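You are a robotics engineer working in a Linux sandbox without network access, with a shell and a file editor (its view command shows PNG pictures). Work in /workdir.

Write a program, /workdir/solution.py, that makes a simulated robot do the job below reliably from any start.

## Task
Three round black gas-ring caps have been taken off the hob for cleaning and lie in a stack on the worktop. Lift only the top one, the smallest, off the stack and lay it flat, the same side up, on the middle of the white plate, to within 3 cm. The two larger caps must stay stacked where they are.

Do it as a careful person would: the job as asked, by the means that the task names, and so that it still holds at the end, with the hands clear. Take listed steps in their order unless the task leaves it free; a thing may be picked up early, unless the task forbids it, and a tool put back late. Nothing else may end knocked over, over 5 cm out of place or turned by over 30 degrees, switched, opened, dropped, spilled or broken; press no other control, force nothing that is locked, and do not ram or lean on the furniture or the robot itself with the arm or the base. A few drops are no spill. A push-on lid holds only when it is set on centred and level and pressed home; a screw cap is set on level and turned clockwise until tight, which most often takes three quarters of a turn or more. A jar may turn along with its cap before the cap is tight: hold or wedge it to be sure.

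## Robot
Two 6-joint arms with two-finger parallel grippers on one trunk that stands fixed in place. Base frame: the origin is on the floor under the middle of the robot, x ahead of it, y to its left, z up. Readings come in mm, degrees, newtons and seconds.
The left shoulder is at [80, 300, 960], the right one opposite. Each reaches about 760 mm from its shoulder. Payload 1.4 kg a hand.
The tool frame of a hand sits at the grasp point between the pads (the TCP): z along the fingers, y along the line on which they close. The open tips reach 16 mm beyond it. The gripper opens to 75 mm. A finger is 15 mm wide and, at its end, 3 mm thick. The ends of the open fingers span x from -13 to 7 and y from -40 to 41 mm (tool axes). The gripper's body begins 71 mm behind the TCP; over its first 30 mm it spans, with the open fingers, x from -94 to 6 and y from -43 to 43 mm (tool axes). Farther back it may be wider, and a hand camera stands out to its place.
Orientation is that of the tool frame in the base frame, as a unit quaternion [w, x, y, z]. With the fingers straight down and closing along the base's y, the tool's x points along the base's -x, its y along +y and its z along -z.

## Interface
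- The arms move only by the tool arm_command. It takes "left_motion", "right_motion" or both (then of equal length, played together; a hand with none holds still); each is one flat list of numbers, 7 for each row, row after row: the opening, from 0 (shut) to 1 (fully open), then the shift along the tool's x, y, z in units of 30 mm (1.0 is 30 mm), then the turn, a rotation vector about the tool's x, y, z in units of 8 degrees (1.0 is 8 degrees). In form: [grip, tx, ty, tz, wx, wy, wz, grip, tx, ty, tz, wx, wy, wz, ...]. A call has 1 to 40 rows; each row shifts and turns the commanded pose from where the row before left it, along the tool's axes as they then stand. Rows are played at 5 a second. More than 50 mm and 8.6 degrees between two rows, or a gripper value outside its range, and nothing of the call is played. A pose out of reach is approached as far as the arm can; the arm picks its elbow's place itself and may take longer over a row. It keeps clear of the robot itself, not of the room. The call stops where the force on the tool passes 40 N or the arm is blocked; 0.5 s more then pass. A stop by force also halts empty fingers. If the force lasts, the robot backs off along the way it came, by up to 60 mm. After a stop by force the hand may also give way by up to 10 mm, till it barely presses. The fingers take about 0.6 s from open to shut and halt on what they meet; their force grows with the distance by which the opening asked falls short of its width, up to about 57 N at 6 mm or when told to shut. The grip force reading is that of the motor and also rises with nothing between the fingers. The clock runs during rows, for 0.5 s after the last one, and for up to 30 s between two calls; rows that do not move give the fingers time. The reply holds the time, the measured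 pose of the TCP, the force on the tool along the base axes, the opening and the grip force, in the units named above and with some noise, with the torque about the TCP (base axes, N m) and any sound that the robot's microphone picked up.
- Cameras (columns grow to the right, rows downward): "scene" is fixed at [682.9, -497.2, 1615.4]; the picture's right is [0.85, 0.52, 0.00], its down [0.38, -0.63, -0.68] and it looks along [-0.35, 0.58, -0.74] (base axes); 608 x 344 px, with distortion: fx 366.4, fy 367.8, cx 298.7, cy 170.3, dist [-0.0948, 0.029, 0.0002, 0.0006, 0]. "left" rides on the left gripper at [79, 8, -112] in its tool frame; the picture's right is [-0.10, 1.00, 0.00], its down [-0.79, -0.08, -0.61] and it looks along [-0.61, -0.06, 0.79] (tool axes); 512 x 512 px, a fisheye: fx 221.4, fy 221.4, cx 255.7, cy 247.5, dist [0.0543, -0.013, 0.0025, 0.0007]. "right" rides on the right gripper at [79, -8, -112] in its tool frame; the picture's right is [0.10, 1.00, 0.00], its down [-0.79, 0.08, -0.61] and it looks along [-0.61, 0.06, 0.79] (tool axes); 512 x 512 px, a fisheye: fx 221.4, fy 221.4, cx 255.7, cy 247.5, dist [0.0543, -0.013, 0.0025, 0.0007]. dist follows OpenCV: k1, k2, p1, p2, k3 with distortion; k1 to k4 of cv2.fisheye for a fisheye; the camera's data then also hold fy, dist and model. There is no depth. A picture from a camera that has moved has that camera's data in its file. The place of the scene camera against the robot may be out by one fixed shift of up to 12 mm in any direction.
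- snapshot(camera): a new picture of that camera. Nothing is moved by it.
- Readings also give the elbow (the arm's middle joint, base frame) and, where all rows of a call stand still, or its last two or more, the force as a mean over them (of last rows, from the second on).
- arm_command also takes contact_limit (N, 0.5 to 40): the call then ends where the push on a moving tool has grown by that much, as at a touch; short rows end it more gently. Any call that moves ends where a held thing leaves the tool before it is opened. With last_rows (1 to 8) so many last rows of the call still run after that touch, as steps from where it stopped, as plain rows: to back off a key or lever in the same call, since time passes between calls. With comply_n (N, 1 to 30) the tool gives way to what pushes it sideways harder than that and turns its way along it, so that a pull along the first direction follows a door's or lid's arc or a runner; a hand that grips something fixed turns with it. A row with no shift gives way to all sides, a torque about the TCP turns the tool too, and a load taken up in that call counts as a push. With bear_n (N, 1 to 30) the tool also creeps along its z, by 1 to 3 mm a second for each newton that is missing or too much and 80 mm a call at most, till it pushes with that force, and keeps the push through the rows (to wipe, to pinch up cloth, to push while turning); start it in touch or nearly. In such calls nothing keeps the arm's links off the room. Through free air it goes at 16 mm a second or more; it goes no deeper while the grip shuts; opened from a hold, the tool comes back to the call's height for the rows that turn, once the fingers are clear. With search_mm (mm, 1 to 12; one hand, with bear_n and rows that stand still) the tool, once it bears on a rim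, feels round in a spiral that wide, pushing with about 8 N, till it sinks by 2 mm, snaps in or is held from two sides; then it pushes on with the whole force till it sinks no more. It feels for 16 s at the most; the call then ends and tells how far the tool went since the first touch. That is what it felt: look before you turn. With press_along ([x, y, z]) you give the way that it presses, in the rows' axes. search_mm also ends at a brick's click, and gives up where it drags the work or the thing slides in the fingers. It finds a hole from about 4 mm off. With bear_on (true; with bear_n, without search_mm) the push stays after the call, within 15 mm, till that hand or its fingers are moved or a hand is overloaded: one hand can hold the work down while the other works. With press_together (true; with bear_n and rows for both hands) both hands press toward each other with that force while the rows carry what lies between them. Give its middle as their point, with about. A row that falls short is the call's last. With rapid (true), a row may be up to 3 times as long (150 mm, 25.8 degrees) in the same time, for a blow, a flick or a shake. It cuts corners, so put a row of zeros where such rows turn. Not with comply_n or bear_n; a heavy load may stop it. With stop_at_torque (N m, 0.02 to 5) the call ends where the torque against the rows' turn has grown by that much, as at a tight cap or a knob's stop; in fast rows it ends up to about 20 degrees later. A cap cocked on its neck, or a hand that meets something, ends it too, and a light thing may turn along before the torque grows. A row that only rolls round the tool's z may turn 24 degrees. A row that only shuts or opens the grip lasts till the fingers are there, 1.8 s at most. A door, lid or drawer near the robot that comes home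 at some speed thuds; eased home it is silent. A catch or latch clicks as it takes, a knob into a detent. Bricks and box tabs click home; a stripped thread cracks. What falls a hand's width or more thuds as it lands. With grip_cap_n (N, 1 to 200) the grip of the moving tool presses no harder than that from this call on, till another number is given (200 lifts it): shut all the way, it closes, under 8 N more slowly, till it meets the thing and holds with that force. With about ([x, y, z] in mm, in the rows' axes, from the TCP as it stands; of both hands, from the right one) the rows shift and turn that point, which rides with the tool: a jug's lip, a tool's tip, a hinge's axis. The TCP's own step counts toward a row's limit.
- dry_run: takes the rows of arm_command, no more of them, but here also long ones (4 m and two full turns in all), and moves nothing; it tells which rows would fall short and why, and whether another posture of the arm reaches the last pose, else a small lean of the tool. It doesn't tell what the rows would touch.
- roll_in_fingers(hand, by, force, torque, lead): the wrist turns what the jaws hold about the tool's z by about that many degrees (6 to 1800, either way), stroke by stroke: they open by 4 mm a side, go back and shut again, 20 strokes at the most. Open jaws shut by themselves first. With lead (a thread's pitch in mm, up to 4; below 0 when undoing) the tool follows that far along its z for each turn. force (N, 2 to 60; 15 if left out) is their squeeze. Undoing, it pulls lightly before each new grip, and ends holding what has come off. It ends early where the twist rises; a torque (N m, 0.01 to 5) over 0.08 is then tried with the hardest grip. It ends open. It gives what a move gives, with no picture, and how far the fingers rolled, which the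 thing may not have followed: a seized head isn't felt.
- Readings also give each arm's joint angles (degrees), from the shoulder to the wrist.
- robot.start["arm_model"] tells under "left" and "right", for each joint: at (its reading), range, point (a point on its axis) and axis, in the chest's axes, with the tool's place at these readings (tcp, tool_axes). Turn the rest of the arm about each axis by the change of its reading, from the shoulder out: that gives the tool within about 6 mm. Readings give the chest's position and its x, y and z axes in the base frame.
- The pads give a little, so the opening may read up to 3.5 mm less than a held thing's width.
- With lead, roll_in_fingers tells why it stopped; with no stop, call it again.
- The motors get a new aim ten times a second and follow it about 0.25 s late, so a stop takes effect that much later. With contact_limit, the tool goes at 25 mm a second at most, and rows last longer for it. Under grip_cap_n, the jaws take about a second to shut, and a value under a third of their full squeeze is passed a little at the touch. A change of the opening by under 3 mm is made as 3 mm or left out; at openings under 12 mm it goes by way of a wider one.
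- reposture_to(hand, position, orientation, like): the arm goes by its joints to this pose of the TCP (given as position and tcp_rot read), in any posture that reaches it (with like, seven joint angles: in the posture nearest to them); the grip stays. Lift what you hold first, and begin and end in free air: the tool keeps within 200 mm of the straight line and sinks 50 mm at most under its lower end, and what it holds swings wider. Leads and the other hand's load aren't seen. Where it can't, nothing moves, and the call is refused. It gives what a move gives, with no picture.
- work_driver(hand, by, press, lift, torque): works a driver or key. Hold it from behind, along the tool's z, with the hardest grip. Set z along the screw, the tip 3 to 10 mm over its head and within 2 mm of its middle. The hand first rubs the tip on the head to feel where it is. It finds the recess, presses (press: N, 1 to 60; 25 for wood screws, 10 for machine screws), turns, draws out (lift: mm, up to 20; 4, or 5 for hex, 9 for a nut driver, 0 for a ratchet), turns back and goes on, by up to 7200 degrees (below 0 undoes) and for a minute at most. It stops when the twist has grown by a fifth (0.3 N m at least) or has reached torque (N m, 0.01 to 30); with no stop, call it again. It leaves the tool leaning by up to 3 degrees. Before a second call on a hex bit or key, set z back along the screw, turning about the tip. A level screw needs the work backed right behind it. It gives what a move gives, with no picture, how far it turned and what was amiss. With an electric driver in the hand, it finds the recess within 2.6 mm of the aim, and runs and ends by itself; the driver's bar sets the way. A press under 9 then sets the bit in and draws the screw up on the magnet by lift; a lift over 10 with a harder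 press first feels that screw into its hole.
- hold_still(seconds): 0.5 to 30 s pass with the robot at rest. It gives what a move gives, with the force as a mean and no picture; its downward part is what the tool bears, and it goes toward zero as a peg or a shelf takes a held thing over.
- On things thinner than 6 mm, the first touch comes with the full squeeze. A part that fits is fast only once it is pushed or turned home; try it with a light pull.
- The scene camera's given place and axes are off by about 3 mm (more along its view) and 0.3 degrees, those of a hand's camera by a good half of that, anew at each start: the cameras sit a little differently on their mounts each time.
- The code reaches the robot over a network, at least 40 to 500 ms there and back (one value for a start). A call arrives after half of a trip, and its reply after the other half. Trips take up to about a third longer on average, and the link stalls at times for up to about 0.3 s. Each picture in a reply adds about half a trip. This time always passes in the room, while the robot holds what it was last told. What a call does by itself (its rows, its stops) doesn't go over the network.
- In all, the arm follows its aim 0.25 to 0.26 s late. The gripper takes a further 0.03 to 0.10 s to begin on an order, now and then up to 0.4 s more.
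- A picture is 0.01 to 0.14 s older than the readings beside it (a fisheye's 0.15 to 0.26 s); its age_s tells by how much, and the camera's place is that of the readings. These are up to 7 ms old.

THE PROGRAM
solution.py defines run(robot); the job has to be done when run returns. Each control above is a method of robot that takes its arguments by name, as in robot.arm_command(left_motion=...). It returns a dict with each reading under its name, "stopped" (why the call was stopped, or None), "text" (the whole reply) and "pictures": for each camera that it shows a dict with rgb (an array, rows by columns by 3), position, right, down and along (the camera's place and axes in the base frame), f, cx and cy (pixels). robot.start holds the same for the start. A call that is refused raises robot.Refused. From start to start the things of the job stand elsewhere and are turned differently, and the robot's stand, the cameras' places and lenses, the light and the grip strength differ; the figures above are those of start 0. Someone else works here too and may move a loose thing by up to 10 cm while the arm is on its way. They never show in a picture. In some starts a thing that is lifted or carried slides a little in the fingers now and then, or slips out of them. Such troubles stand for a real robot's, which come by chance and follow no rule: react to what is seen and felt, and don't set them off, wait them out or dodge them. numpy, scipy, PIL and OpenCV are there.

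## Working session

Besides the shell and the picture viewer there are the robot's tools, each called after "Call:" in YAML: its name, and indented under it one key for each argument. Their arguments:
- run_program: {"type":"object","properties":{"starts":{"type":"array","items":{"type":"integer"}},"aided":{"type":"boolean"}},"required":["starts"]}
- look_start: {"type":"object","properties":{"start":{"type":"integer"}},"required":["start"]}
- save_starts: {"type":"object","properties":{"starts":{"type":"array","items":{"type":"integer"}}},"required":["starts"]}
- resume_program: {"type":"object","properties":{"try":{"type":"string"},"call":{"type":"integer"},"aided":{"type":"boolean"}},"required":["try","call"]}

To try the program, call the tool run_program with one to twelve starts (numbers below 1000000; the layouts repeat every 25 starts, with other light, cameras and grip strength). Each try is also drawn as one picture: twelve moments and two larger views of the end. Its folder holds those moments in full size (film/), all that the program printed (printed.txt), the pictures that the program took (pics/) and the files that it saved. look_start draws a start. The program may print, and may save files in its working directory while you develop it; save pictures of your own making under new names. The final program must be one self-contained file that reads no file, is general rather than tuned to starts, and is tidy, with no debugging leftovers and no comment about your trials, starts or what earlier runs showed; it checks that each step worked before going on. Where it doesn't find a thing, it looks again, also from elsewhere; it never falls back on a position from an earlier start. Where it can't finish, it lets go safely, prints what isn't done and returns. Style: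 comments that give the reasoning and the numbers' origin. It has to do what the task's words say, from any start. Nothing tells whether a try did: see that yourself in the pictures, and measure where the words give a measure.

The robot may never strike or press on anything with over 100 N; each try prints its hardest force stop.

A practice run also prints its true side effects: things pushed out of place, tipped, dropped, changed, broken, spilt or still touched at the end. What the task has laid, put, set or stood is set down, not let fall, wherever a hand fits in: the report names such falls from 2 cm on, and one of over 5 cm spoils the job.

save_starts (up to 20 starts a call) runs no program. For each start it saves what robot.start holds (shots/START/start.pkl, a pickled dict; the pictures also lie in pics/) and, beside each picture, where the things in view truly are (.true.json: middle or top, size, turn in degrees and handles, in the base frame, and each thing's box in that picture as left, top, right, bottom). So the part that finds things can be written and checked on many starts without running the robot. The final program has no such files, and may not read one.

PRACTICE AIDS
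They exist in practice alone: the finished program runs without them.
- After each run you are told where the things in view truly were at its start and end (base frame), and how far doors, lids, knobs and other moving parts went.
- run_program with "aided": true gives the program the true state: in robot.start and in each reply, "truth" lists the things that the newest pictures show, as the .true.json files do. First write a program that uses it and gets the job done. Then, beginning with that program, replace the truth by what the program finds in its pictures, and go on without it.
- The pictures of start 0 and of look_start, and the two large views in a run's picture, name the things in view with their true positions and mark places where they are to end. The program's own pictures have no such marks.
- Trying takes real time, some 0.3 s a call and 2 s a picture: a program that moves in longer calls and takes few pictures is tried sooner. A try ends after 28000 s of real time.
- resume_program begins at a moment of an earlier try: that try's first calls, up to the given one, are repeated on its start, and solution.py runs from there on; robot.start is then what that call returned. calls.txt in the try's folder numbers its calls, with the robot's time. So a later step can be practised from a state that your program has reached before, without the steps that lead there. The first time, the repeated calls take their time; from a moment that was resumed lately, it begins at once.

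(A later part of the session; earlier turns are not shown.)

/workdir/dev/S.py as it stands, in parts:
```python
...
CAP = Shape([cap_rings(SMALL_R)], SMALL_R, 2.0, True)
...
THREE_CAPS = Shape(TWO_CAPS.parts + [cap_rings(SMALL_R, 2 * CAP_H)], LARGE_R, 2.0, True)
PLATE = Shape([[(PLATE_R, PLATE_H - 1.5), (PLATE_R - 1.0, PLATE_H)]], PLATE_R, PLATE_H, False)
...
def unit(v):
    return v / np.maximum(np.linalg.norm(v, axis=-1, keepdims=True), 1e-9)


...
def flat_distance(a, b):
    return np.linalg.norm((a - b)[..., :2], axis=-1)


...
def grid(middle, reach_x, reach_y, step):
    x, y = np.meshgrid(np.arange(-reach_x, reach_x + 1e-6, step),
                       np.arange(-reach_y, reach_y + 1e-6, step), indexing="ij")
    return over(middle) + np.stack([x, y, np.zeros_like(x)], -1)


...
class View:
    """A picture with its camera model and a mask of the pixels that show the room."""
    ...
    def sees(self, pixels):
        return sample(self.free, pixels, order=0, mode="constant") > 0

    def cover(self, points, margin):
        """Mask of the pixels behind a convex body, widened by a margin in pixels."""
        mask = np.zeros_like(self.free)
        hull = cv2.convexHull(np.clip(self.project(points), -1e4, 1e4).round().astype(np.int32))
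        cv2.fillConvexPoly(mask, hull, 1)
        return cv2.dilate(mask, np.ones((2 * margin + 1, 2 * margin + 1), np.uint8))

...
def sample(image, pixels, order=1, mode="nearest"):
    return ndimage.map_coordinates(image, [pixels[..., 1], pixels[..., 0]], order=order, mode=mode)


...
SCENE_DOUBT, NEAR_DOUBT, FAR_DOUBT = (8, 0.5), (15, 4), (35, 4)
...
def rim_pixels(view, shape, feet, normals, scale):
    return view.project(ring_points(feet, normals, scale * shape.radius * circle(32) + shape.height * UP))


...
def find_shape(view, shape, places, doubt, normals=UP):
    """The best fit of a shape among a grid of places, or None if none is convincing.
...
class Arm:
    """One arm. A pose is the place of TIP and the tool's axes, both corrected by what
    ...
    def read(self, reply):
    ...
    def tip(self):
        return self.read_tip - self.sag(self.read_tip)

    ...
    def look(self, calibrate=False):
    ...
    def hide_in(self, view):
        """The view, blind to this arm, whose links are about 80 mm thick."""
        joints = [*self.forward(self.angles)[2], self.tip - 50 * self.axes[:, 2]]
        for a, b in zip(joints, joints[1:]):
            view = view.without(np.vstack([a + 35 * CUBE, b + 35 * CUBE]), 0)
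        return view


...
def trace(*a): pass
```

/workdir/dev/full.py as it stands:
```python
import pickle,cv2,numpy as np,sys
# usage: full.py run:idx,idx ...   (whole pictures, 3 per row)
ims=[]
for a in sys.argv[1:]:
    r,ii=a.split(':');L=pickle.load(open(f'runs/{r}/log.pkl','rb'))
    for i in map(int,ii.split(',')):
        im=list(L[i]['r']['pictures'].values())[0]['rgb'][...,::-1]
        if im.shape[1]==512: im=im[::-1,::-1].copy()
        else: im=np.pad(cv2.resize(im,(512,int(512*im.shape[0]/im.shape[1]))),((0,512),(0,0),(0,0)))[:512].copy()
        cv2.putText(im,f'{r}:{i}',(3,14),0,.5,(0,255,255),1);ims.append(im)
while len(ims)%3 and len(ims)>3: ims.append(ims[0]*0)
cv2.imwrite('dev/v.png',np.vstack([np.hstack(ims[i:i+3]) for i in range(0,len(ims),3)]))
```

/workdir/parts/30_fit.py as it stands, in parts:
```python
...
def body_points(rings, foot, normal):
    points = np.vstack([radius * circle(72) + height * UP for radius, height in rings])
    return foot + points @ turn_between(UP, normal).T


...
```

```bash
cd /workdir && cat > dev/t.sh <<'E'
#!/bin/bash
sed -E 's/ short .* elbow/ elbow/; s/  +/ /g; s/\[ /[/g; s/ \]/]/g; s/array//g; s/(0\.[0-9]{2})[0-9]+/\1/g; s/Pose\(foot=//g; s/normal=//g; s/match=//g; s/[(),]//g' /workdir/runs/$1/trace.txt
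E
chmod +x dev/t.sh; dev/t.sh 009_start0 | sed -n '5,13p' | cut -c1-150; dev/t.sh 009_start0 | tail -14 | grep -v move| cut -c1-330; echo; dev/t.sh 009_start19 | grep -v move | cut -c1-260; echo; dev/t.sh 009_start3 | grep -E "not seen|SETBACK" | cut -c1-330; echo; dev/t.sh 009_start23 | tail -34 | grep -v -E "move|level" | cut -c1-200
```

```text
[4] move left [422.81 265.09 991.] err [-1.48 0.77 -0.5] elbow 102.24
[5] level left tilt [3.63 -0.03] foot [474.55 259.18 890.11] m 0.94 sunk -9.89 r 362.84 tip-foot [-53.22 6.67 100.39]
[5] top [1. -2.76 11.] 0.84 0.34
[5] CAP 'd_stack' [0. 0. 11.] 'd_plate' [-2.74 323.08 11.] 'tilt 0.0 m 0.84' TRUE [0. 0. 11.25] [-2. 310. 11.25] 0
[5] plan left 0 38 cost 1.30 intr 0.00 r 416.45 553.60
[7] move left [474.55 259.18 943.] err [-1.9 0.73 -1.75] elbow 104.89
[8] level left tilt [0.08 -0.83] foot [473.65 255.38 898.51] m 0.90 sunk -11.38 r 414.49 tip-foot [-1. 4.54 42.73]
[8] align 32 [-1. 4.54 -0.27] beside 4.41 roll 0.87
[9] move left [473.65 255.38 925.] err [0.44 -0.77 -1.16] elbow 107.77
[130] not seen plate -97.99 [[479.46 -48.52 900.46] [0. 0. 1.] 0.85 False 0.85 0.06 0.10 0.15 0.57 [479.46 -48.52 900.46] [0. 0. 1.] 0.85 False 0.85 0.06 0.10 0.15 0.57 [466.73 -138.75 913.77] [0.01 0.15 0.99] 0.34 False None]
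[130] SETBACK the plate is not where it was
[132] touch 7.95 10.45 z 909.00 908.40
[135] level left tilt [-0.27 0.3] foot [479.84 -48.79 901.81] m 0.84 sunk -12.71 r 495.21 tip-foot [-39.4 31.67 82.92]
[135] CAP 'd_stack' [5.83 -307.99 4.39] 'd_plate' [-1.36 -1.01 4.39] 'tilt 1.7 m 0.97' TRUE [-1. -308. 6.25] [-3. 2. 6.25] 0
[135] plan right -40 25 cost 14.90 intr 0.92 r 487.49 489.17
[139] level right tilt [1.24 1.43] foot [474.03 -58.63 900.98] m 0.95 sunk 0.98 r 437.54 tip-foot [-38.42 -16.79 83.98]
[139] CAP 'd_stack' [4.66 -314.08 -1.33] 'd_plate' [3.28 2.74 -1.33] 'tilt 1.5 m 0.95' TRUE [-1. -308. 6.25] [-3. 2. 6.25] 0

[1] search stack of caps None
[4] search stack of caps [630.61 3.87 901.21] [0.05 0.04 1.] 0.81
[5] search plate [533.35 -220.82 900.58] [-0. 0. 1.] 0.68
[7] search plate [527.5  -144.64 897.56] [-0.07 -0.09 0.99] 0.65
[9] search plate [541.8  -204.79 895.48] [0.06 0.03 1.] 0.82
[9] plan right 0 48 cost 13.16 intr 0.00 r 646.44 491.04
[13] level right tilt [2.52 -0.02] foot [782.88 -119.42 906.73] m 0.63 sunk 6.73 r 597.24 tip-foot [-195.34 99.5 87.]
[13] not seen plate 126.77 [[634.43 -232.01 896.85] [0.03 -0.03 1.] 0.14 False None [596.45 -198.08 905.72] [-0.02 0.01 1.] 0.14 False None [612.34 -210.86 900.84] [-0.01 -0.01 1.] 0.16 False None]
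[13] top [49.04 14.19 5.97] 0.73 0.49
[13] CAP 'd_stack' [-44.07 274.85 -1.76] 'd_plate' [197.02 360.22 -1.76] 'tilt 10.6 m 0.97' TRUE [0. 0. 11.25] [-53. 180. 11.25] 0

[10] SETBACK the stack is not where it was
[26] not seen plate -99.48 [[459.38 -219.26 899.81] [0.02 -0.  1.] 0.35 False None [572.45 -218.43 905.97] [-0.01 -0.04 1.] 0.53 False 0.61 0.06 0.09 0.09 0.76 [496.41 -212.81 900.85] [-0.07 -0.02 1.] 0.47 False None [550.87 -86.58 907.88] [0.02 0.03 1.] 0.27 False None [548.53 -77.58 907.5] [0.02 0.04 1.] 0.25 False None]
[26] SETBACK the plate is not where it was

[89] align 14 [0.16 -1.79 2.88] beside 1.39 roll 0.38
[91] SETBACK the stack is not where it was
[93] not seen plate 97.38 [[620.19 -33.94 901.32] [-0.01 -0.01 1.] 0.51 False None]
[93] top [1.24 -15.31 11.] 0.82 0.47
[93] CAP 'd_stack' [1.24 -15.31 11.] 'd_plate' [-52.43 185.32 11.] 'tilt 0.0 m 0.83' TRUE [1. -13. 11.25] [-66. 183. 11.25] 0
[93] plan left -60 48 cost 11.39 intr 0.00 r 530.10 652.94
[95] not seen stack of caps -27.14 [[597.61 151.04 899.37] [0.06 0.02 1.] 0.60 False -0.51 0.15 0.08 0.19 1.0 [617.01 60.86 911.74] [-0.03 -0.04 1.] 0.58 False -0.81 0.03 0.11 -0.01 1.0 [597.17 41.78 
[96] search stack of caps [554.99 186.52 898.46] [-0. 0. 1.] 0.96
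[96] CAP None TRUE [1. -13. 11.25] [-66. 183. 11.25] 0
[97] hunch None
[97] plan left 0 38 cost 25.58 intr 0.00 r 507.74 692.72
[99] top [-25.51 16.29 11.] 0.75 0.65
[99] CAP 'd_stack' [-66.75 64.47 -0.03] 'd_plate' [-44.62 238.71 -0.03] 'tilt 9.0 m 0.54' TRUE [1. -13. 11.25] [-66. 183. 11.25] 0
[99] plan left -40 38 cost 103.97 intr 0.00 r 558.15 692.72
[101] not seen stack of caps 50.30 [[601.04 141.08 893.88] [0.01 0.02 1.] 0.44 False None [608.97 91.63 881.69] [0.04 -0.02 1.] 0.45 False None [673.07 31.14 909.52] [0.  0.05 1.] 0.48 False None [646
[101] top [-22.32 20.24 11.] 0.51 0.39
[101] CAP 'd_stack' [-22.32 20.24 11.] 'd_plate' [-0.19 194.48 11.] 'tilt 0.0 m 0.51' TRUE [1. -13. 11.25] [-66. 183. 11.25] 0
[101] plan left -40 48 cost 108.00 intr 0.00 r 612.39 692.72
[103] not seen stack of caps -12.38 [[593.65 153.6  886.14] [-0.1  0.02 0.99] 0.45 False None [611.33 93.14 877.63] [0.04 0.04 1.] 0.45 False None [748.67 -34.84 893.37] [-0.01 -0.  1.] 0.49 False Non
[104] search stack of caps [555.04 186.86 898.36] [-0. 0. 1.] 0.96
[104] CAP None TRUE [1. -13. 11.25] [-66. 183. 11.25] 0
[105] hunch [758.34 173.56 899.45] [-0. 0. 1.] 0.61
```

```bash
cd /workdir && python dev/full.py 009_start19:4,13 009_start3:24,26 009_start0:130,139; dev/t.sh 009_start5 | grep -v -E "move|follow" | sed -n '3,200p' | grep -E "plan|GRIP|SETB|STOP|CAP|carry|touch|NOTE" | cut -c1-150
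```

```text
[2] plan right 0 48 cost 13.34 intr 0.00 r 647.16 515.78
[5] CAP 'd_stack' [-10.97 -4.28 11.] 'd_plate' [-30.38 379.01 11.] 'tilt 0.0 m 0.75' TRUE [0. 0. 11.25] [-54. 361. 11.25] 0
[5] plan left 0 43 cost 19.82 intr 0.00 r 491.22 712.25
[9] CAP 'd_stack' [0. 0. 11.] 'd_plate' [-41.1 358.8 11.] 'tilt 0.0 m 0.88' TRUE [0. 0. 11.25] [-54. 361. 11.25] 0
[9] plan right 0 48 cost 15.01 intr 0.00 r 652.57 515.78
[12] CAP 'd_stack' [0. 0. 11.] 'd_plate' [-48.83 372.11 11.] 'tilt 0.0 m 0.81' TRUE [0. 0. 11.25] [-54. 361. 11.25] 0
[12] plan right 0 48 cost 8.94 intr 0.00 r 656.57 515.78
[23] touch 3.43 5.93 z 916.23 917.49
[23] SETBACK a finger came down on something
[25] CAP 'd_stack' [0. 0. 11.] 'd_plate' [-49.23 372.29 11.] 'tilt 0.0 m 0.80' TRUE [0. 0. 11.25] [-54. 361. 11.25] 0
[25] plan right 20 48 cost 10.55 intr 0.00 r 656.43 515.78
[38] touch 5.74 8.24 z 911.29 911.04
[39] GRIP height 0.04 off [1.86 5.19 0.97] width 44.80
[40] STOPPED stopped in row 13 right hand: the held thing left the tool; the commanded pose is now the measured one 71.10
[40] SETBACK stopped in row 13 right hand: the held thing left the tool; the commanded pose is now the measured one
[43] CAP 'd_stack' [16.91 -77.91 -0.41] 'd_plate' [-32.95 291.75 -0.41] 'tilt 0.7 m 0.96' TRUE [13. -78. 0.25] [-41. 283. 0.25] 0
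[43] plan right 20 48 cost 3.63 intr 0.00 r 613.69 515.78
[45] CAP 'd_stack' [16.79 -78.22 0.2] 'd_plate' [-32.44 294.19 0.2] 'tilt 1.0 m 0.96' TRUE [13. -78. 0.25] [-41. 283. 0.25] 0
[45] plan right 0 43 cost 3.52 intr 0.00 r 615.64 515.78
[54] touch 7.04 9.54 z 899.83 899.42
[55] GRIP height -0.94 off [0.6 1.27 -0.77] width 45.10
[56] STOPPED stopped in row 5 right hand: the held thing left the tool; the commanded pose is now the measured one 95.40
[56] SETBACK stopped in row 5 right hand: the held thing left the tool; the commanded pose is now the measured one
[58] touch 18.47 20.97 z 904.82 904.62
[61] CAP 'd_stack' [17.45 -69.03 -0.5] 'd_plate' [-32.45 303.24 -0.5] 'tilt 0.2 m 0.96' TRUE [14. -69. 0.25] [-40. 292. 0.25] 0
[61] plan right 20 48 cost 3.63 intr 0.00 r 621.44 515.78
[76] touch 6.56 9.06 z 899.22 899.32
[77] GRIP height 0.13 off [1.29 0.65 0.03] width 45.10
[79] carry tip [562.84 -201.83 932.74] spot [575.1 -201.46 900.] w 44.00
[81] carry tip [575.82 -199.93 914.77] spot [574.84 -200.4 900.] w 44.00
[83] touch 7.57 10.07 z 906.86 906.65
[86] CAP 'd_stack' [59.34 -370.65 1.79] 'd_plate' [1.65 0.97 1.79] 'tilt 0.6 m 0.98' TRUE [50. -362. 6.25] [-4. -1. 6.25] 0
```

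View /workdir/dev/v.png

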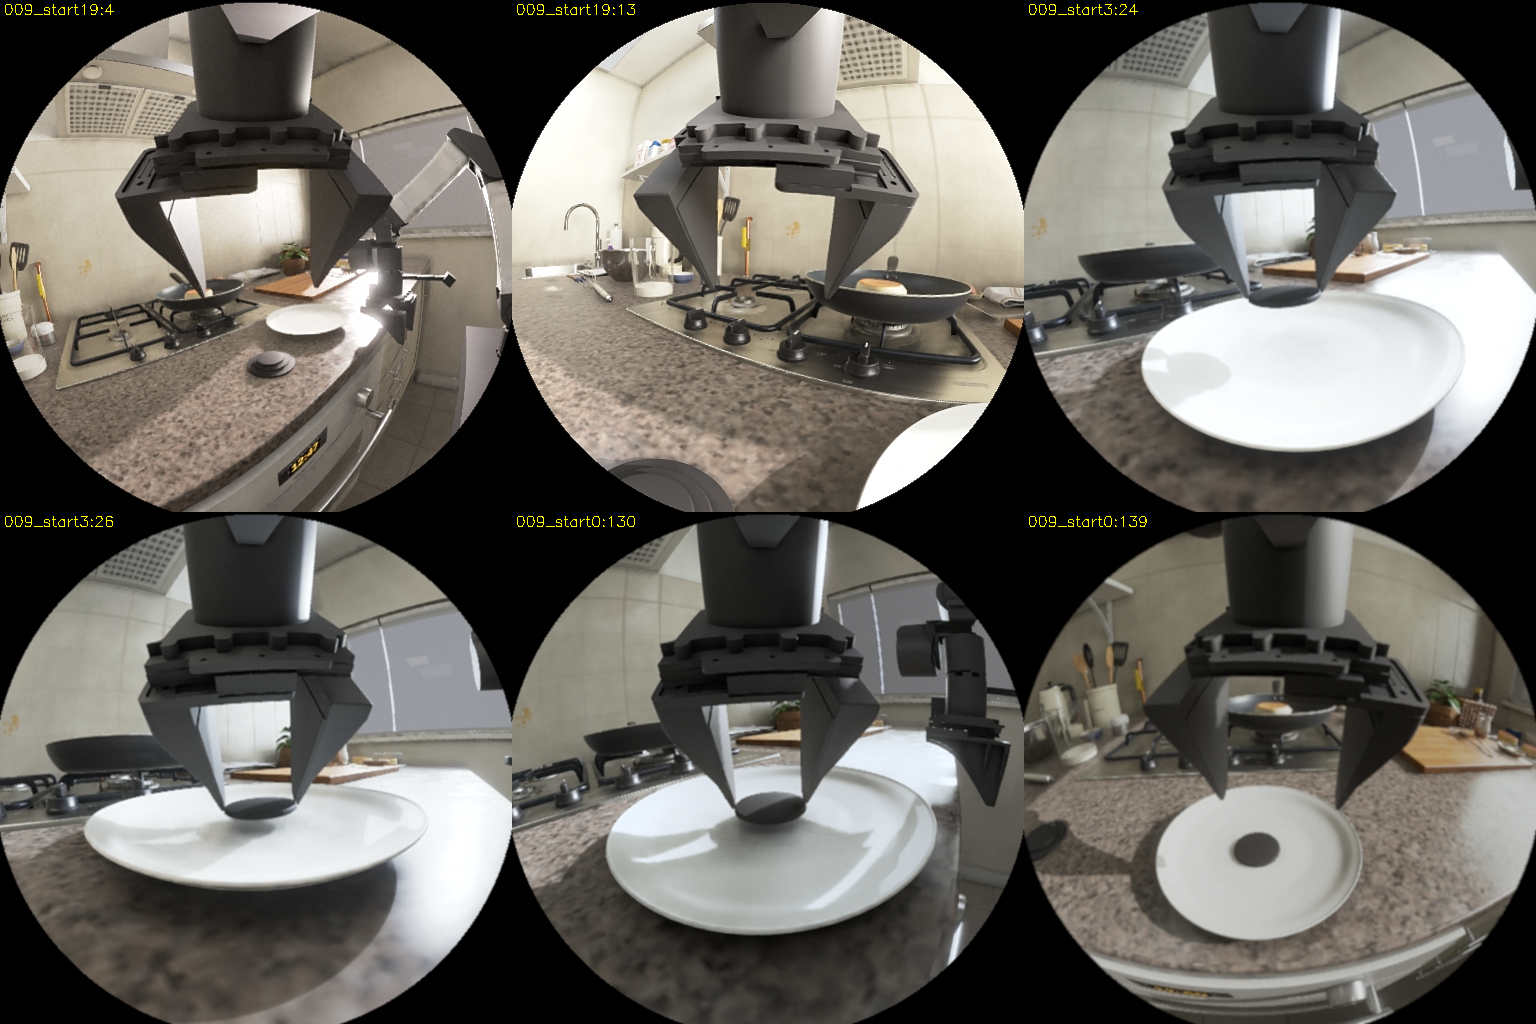

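```bash
cd /workdir && cat > dev/cands.py <<'E'
# collects candidate fits (true / false) from saved shots and logged runs
import sys; sys.path.insert(0,'dev')
import pickle,json,time,glob
import S
from S import *
class Fake:
    def __init__(s,st): s.start=st; s.r=st
    def snapshot(s,camera): return s.r
def truth(s):
    T={}
    for k in (s%25,s%25+25):
      for c in ('left','right','scene'):
        for t in json.load(open(f'shots/{k}/pics/000_{c}.true.json'))['things']: T[t['name']]=np.array(t['centre'])
    return T
def views():
    for s in range(60):
        st=pickle.load(open(f'shots/{s}/start.pkl','rb'));T=truth(s)
        arms=[Arm(Fake(st),side) for side in ('left','right')]
        v=View(st['pictures']['scene'])
        for a in arms: v=a.hide_in(v)
        yield f's{s}','scene',v,T,SCENE_DOUBT
        if s<30:
            for a in arms: yield f's{s}{a.side[0]}','start',a.look(),T,NEAR_DOUBT
    for run in sys.argv[1:]:
        L=pickle.load(open(f'{run}/log.pkl','rb'));F=Fake(L[0]['r']);arms={s:Arm(F,s) for s in ('left','right')};T=truth(int(run.split('start')[1]));last=None
        for i,l in enumerate(L):
            for t in l['r'].get('truth',[]): T[t['name']]=np.array(t['centre'])
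            if l['name']=='arm_command':
                for a in arms.values(): a.read(l['r'])
            if l['name']=='snapshot' and l['kw']['camera']!='scene':
                a=arms[l['kw']['camera']];F.r=l['r']
                if a.tip[2]>965 and (last is None or np.linalg.norm(a.tip-last)>25):
                    last=a.tip; yield f'{run[5:]}:{i}','hand',a.look(),dict(T),FAR_DOUBT if a.tip[2]>1030 else NEAR_DOUBT
if __name__=='__main__':
  out=[]
  for name,kind,v,T,doubt in views():
    for sn,shape,tn,step in (('stack',THREE_CAPS,'large burner cap',5),('cap',CAP,'small burner cap',4),('plate',PLATE,'side plate',6)):
        find_shape(v,shape,grid([580,0],220,560,step),doubt)
        done=[]
        for p,ok,l in find_shape.last:
            if p.match<.5 or any(flat_distance(p.foot,q)<5 for q in done): continue
            done.append(p.foot)
            ang=np.degrees(np.arccos(unit(p.foot-v.position)@unit(T[tn]-v.position)))
            true=ang<(2.5 if kind=='scene' else 7)
            if sn=='cap' and true and flat_distance(T[tn],T['large burner cap'])<40: continue
            sc=np.array([.2,.4,.6,.8,1.2,1.35,1.5,1.7,2.0])
            px=np.vstack([rim_pixels(v,shape,p.foot[None],p.normal[None],s) for s in sc])
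            out.append(dict(name=name,kind=kind,shape=sn,true=true,pose=tuple(p),px=px,tone=sample(v.tone,px),warm=sample(v.warmth,px),seen=v.sees(px),knob=min([np.degrees(np.arccos(unit(p.foot-v.position)@unit(T[k]-v.position))) for k in T if 'knob' in k]+[99])))
  pickle.dump(out,open('dev/cands.pkl','wb'))
E
time python dev/cands.py runs/008* runs/009*
cat > dev/feat.py <<'E'
import pickle,numpy as np
np.set_printoptions(suppress=True,linewidth=200,precision=2)
C=pickle.load(open('dev/cands.pkl','rb'))
def feats(c):
    t,w,s=c['tone'],c['warm'],c['seen']
    if s[:4].sum()<50 or s[4:7].sum()<24: return None
    g=np.abs(t-np.roll(t,1,1)); g2=np.abs(2*t-np.roll(t,1,1)-np.roll(t,-1,1))
    wi=np.median(w[:4][s[:4]]); wo=w[4:7][s[4:7]]
    return [c['pose'][2],np.median(t[4:7][s[4:7]])-np.median(t[:4][s[:4]]),10*np.median(g[:4][s[:4]]),10*np.median(g2[4:7][s[4:7]]),np.median(wo)-wi,np.percentile(wo,15)-np.percentile(w[:4][s[:4]],85),np.subtract(*np.percentile(t[4:7][s[4:7]],[85,15])),np.subtract(*np.percentile(t[:4][s[:4]],[85,15]))]
print('match darker grain*10 ggrain*10 warmer gap gspread spread')
for sh in ('stack','cap','plate'):
  for kinds in (('scene',),('hand','start')):
    for true in (True,False):
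        X=[(c,feats(c)) for c in C if c['shape']==sh and c['true']==true and c['kind'] in kinds]; X=[x for x in X if x[1]]
        if not X: continue
        F=np.array([x[1] for x in X]); print(sh,kinds[0],true,len(X),*np.percentile(F,[0,5,50,95] if true else [5,50,95,100],axis=0).T)
E
python dev/feat.py | sed -E 's/  +/ /g; s/0\./\./g'
```

```text
match darker grain*10 ggrain*10 warmer gap gspread spread
stack scene True 58 [.56 .65 .97 .98] [.09 .31 .55 .65] [.05 .07 .16 .53] [.3 .38 .65 1. ] [.12 .15 .23 .29] [-. .03 .17 .23] [.09 .1 .19 .62] [.09 .1 .2 1.02]
stack scene False 63 [.51 .57 .71 .75] [.06 .24 .78 .92] [.09 .28 .48 .74] [.45 .84 1.88 3.34] [-.13 .03 .14 .26] [-.33 -.13 -.04 .12] [.4 .76 1.32 1.61] [.1 .38 .76 1.01]
stack hand True 74 [.52 .59 .89 .97] [-.2 .14 .56 .98] [.05 .16 .28 .58] [.23 .39 .69 1.13] [-.18 .01 .19 .27] [-.35 -.14 .01 .2 ] [.12 .16 .57 1.07] [.06 .15 .41 .82]
stack hand False 129 [.52 .65 .82 .92] [.02 .22 .6 .84] [.1 .18 .42 .69] [.2 .6 1.62 2.34] [-.05 .02 .14 .39] [-.32 -.12 -.02 -.01] [.42 .67 1.21 1.69] [.11 .28 .69 .91]
cap scene False 201 [.51 .61 .75 .82] [.23 .61 1.18 1.38] [.1 .33 .49 .59] [.22 .36 .88 2.65] [-.12 .1 .27 .35] [-.36 -.03 .05 .09] [.23 .45 1.03 1.46] [.17 .52 .97 1.2 ]
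cap hand True 8 [.95 .95 .96 .98] [.51 .52 .81 1.02] [.03 .03 .04 .16] [.04 .04 .06 .91] [-.13 -.11 .06 .22] [-.15 -.14 .04 .17] [.03 .04 .12 .28] [.04 .04 .07 .33]
cap hand False 178 [.54 .69 .92 .98] [.12 .32 .64 .84] [.07 .15 .31 .51] [.2 .43 .98 1.73] [-.1 .02 .26 .54] [-.4 -.11 -. .12] [.32 .65 1.17 1.29] [.08 .24 .54 1.07]
plate scene True 59 [.52 .59 .97 .99] [-.88 -.75 -.49 -.19] [.01 .02 .03 .06] [.25 .47 .92 1.24] [.02 .07 .23 .34] [-.09 -.03 .13 .28] [.14 .19 .51 1.1 ] [. .03 .05 .15]
plate scene False 2 [.52 .53 .53 .53] [-.19 -.17 -.15 -.15] [.28 .28 .29 .29] [.77 1.29 1.82 1.88] [-. .02 .03 .04] [-.14 -.11 -.07 -.07] [.3 .66 1.01 1.05] [.35 .55 .76 .78]
plate hand True 97 [.52 .58 .87 .98] [-1.11 -1.02 -.68 -.36] [. .02 .06 .18] [.23 .68 1.35 2.38] [-.18 .05 .22 .4 ] [-.62 -.36 -. .18] [.32 .42 .76 1.18] [. .02 .14 .44]
plate hand False 98 [.52 .66 .97 .99] [-.8 -.51 -.19 -.09] [.05 .18 .45 .86] [.82 1.65 3.12 3.7 ] [-.11 .06 .5 .86] [-.52 -.19 .07 .14] [.43 .74 1.09 1.3 ] [.08 .32 .82 1.01]
real	1m48.174s
user	1m43.181s
sys	0m5.107s
```

```bash
cd /workdir && python - <<'E'
p='dev/cands.py'; s=open(p).read()
s=s.replace("class Fake:","""_i=View.__init__
def _j(s,p): _i(s,p); s.rgb=p['rgb']
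View.__init__=_j
class Fake:""")
a=s.index("            sc=np.array"); b=s.index("  pickle.dump")
s=s[:a]+"""            m=v.cover(body_points(sum(shape.parts,[]),p.foot,p.normal),0); ys,xs=np.nonzero(m)
            if not len(ys): continue
            sl=np.s_[max(ys.min()-16,0):ys.max()+17,max(xs.min()-16,0):xs.max()+17]
            out.append(dict(name=name,kind=kind,shape=sn,true=true,pose=tuple(p),rgb=v.rgb[sl].copy(),mask=m[sl].copy(),free=v.free[sl].copy(),tone=v.tone[sl].copy(),warm=v.warmth[sl].copy()))
"""+s[b:]
s=s.replace("true=ang<(2.5 if kind=='scene' else 7)","true=ang<2.5 if kind=='scene' else flat_distance(p.foot,T[tn])<45")
s=s.replace("if s<30:","if s<0:")
open(p,'w').write(s)
E
python dev/cands.py runs/008* runs/009*
cat > dev/feat.py <<'E'
import pickle,numpy as np,cv2
np.set_printoptions(suppress=True,linewidth=200,precision=2)
C=pickle.load(open('dev/cands.pkl','rb'))
K=lambda n:cv2.getStructuringElement(cv2.MORPH_ELLIPSE,(2*n+1,2*n+1))
def feats(c):
    m,f,t,w=c['mask'],c['free'],c['tone'],c['warm']
    i=(cv2.erode(m,K(1))&f)>0; o=(cv2.dilate(m,K(8))&~cv2.dilate(m,K(2))&f)>0
    if i.sum()<.4*m.sum() or o.sum()<40 or i.sum()<20: return None
    mid=(np.median(w[i])+np.median(w[o]))/2
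    rgb=cv2.GaussianBlur(c['rgb'].astype(np.float32),(0,0),1)+10; rg=np.log(rgb[...,0]/rgb[...,1]); gb=np.log(rgb[...,1]/rgb[...,2])
    return [c['pose'][2],np.median(t[o])-np.median(t[i]),np.median(w[o])-np.median(w[i]),min((w[o]>mid).mean(),(w[i]<mid).mean()),10*(np.median(rg[o])-np.median(rg[i])),10*(np.median(gb[o])-np.median(gb[i])),np.subtract(*np.percentile(t[i],[80,20]))]
print('match darker warmer sep rg gb spread')
rows=[]
for sh in ('stack','cap','plate'):
  for kind in ('scene','hand'):
    for true in (True,False):
        X=[(c,feats(c)) for c in C if c['shape']==sh and c['true']==true and c['kind']==kind]; X=[x for x in X if x[1]]
        if not X: continue
        F=np.array([x[1] for x in X]); print(sh,kind,true,len(X),*np.percentile(F,[0,5,50,100] if true else [0,50,95,100],axis=0).T)
        X.sort(key=lambda x:(x[1][0]+(x[1][3] if sh!='plate' else 0))*(1 if true else -1)); row=[]
        for c,f in X[:10]:
            im=cv2.resize(c['rgb'][...,::-1],(150,100),interpolation=cv2.INTER_CUBIC); mm=cv2.resize(c['mask'],(150,100),interpolation=cv2.INTER_NEAREST)
            cv2.drawContours(im,cv2.findContours(mm,0,1)[0],-1,(0,255,0) if true else (0,0,255),1); cv2.putText(im,'%s %.2f %.2f'%(c['name'].replace('_start','_')[-7:],f[0],f[3]),(1,11),0,.4,(0,255,255),1); row.append(im)
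        rows.append(np.hstack(row+[row[0]*0]*(10-len(row))))
cv2.imwrite('dev/v.png',np.vstack(rows))
E
python dev/feat.py | sed -E 's/  +/ /g; s/0\./\./g'
```

```text
match darker warmer sep rg gb spread
stack scene True 58 [.56 .65 .97 .98] [.12 .32 .56 .72] [.12 .15 .23 .3 ] [.68 .78 .91 .96] [.29 .36 .55 .79] [.27 .32 .54 .71] [.09 .11 .22 1.24]
stack scene False 62 [.5 .57 .71 .75] [-.03 .29 .69 .94] [-.25 .06 .12 .26] [.05 .61 .73 .81] [-.54 .11 .26 .56] [-.71 .14 .39 .68] [.08 .37 .72 .93]
stack hand True 20 [.57 .66 .93 .97] [.45 .5 .58 .69] [.2 .21 .24 .26] [.63 .66 .92 .96] [.43 .48 .59 .67] [.5 .52 .59 .64] [.07 .14 .34 1.01]
stack hand False 53 [.5 .63 .78 .89] [.1 .38 .8 .86] [-.28 .04 .18 .28] [.02 .57 .72 .9 ] [-.89 .07 .34 .54] [-.65 .09 .46 .93] [.14 .39 .64 .88]
cap scene False 201 [.5 .61 .75 .82] [.08 .55 1.04 1.29] [-.39 .09 .22 .29] [.05 .65 .78 .87] [-1.3 .12 .36 .68] [-1.01 .3 .73 .95] [.06 .58 1.11 1.35]
cap hand True 8 [.95 .95 .96 .98] [.56 .56 .84 1.01] [-.13 -.12 .06 .23] [. .02 .86 .95] [-.31 -.28 .13 .58] [-.32 -.29 .17 .56] [.09 .1 .14 .47]
cap hand False 82 [.51 .67 .95 .98] [.01 .5 .87 .98] [-.37 .08 .27 .48] [.04 .58 .87 .9 ] [-1.13 .12 .48 .5 ] [-.77 .15 .93 1.68] [.06 .32 .76 1.05]
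plate scene True 58 [.52 .59 .98 .99] [-.94 -.83 -.58 -.19] [-. .08 .23 .42] [.48 .55 .91 1. ] [-.01 .25 .54 .99] [-.07 .1 .62 1.1 ] [. .05 .08 .2 ]
plate scene False 2 [.52 .53 .53 .53] [-.14 -.1 -.06 -.06] [.02 .04 .04 .05] [.55 .55 .55 .55] [.1 .14 .18 .18] [.04 .05 .07 .07] [.32 .52 .7 .73]
plate hand True 18 [.57 .64 .83 .98] [-1.05 -1. -.79 -.5 ] [.09 .09 .26 .37] [.61 .65 .81 .99] [.15 .15 .49 .82] [.22 .24 .68 1.01] [.04 .06 .15 .3 ]
plate hand False 36 [.5 .64 .8 .82] [-.86 -.46 -.16 .09] [-.18 .07 .33 .36] [.28 .57 .73 .75] [-.14 .16 .75 .79] [-.9 .14 .82 1.01] [.06 .29 .68 .76]
```

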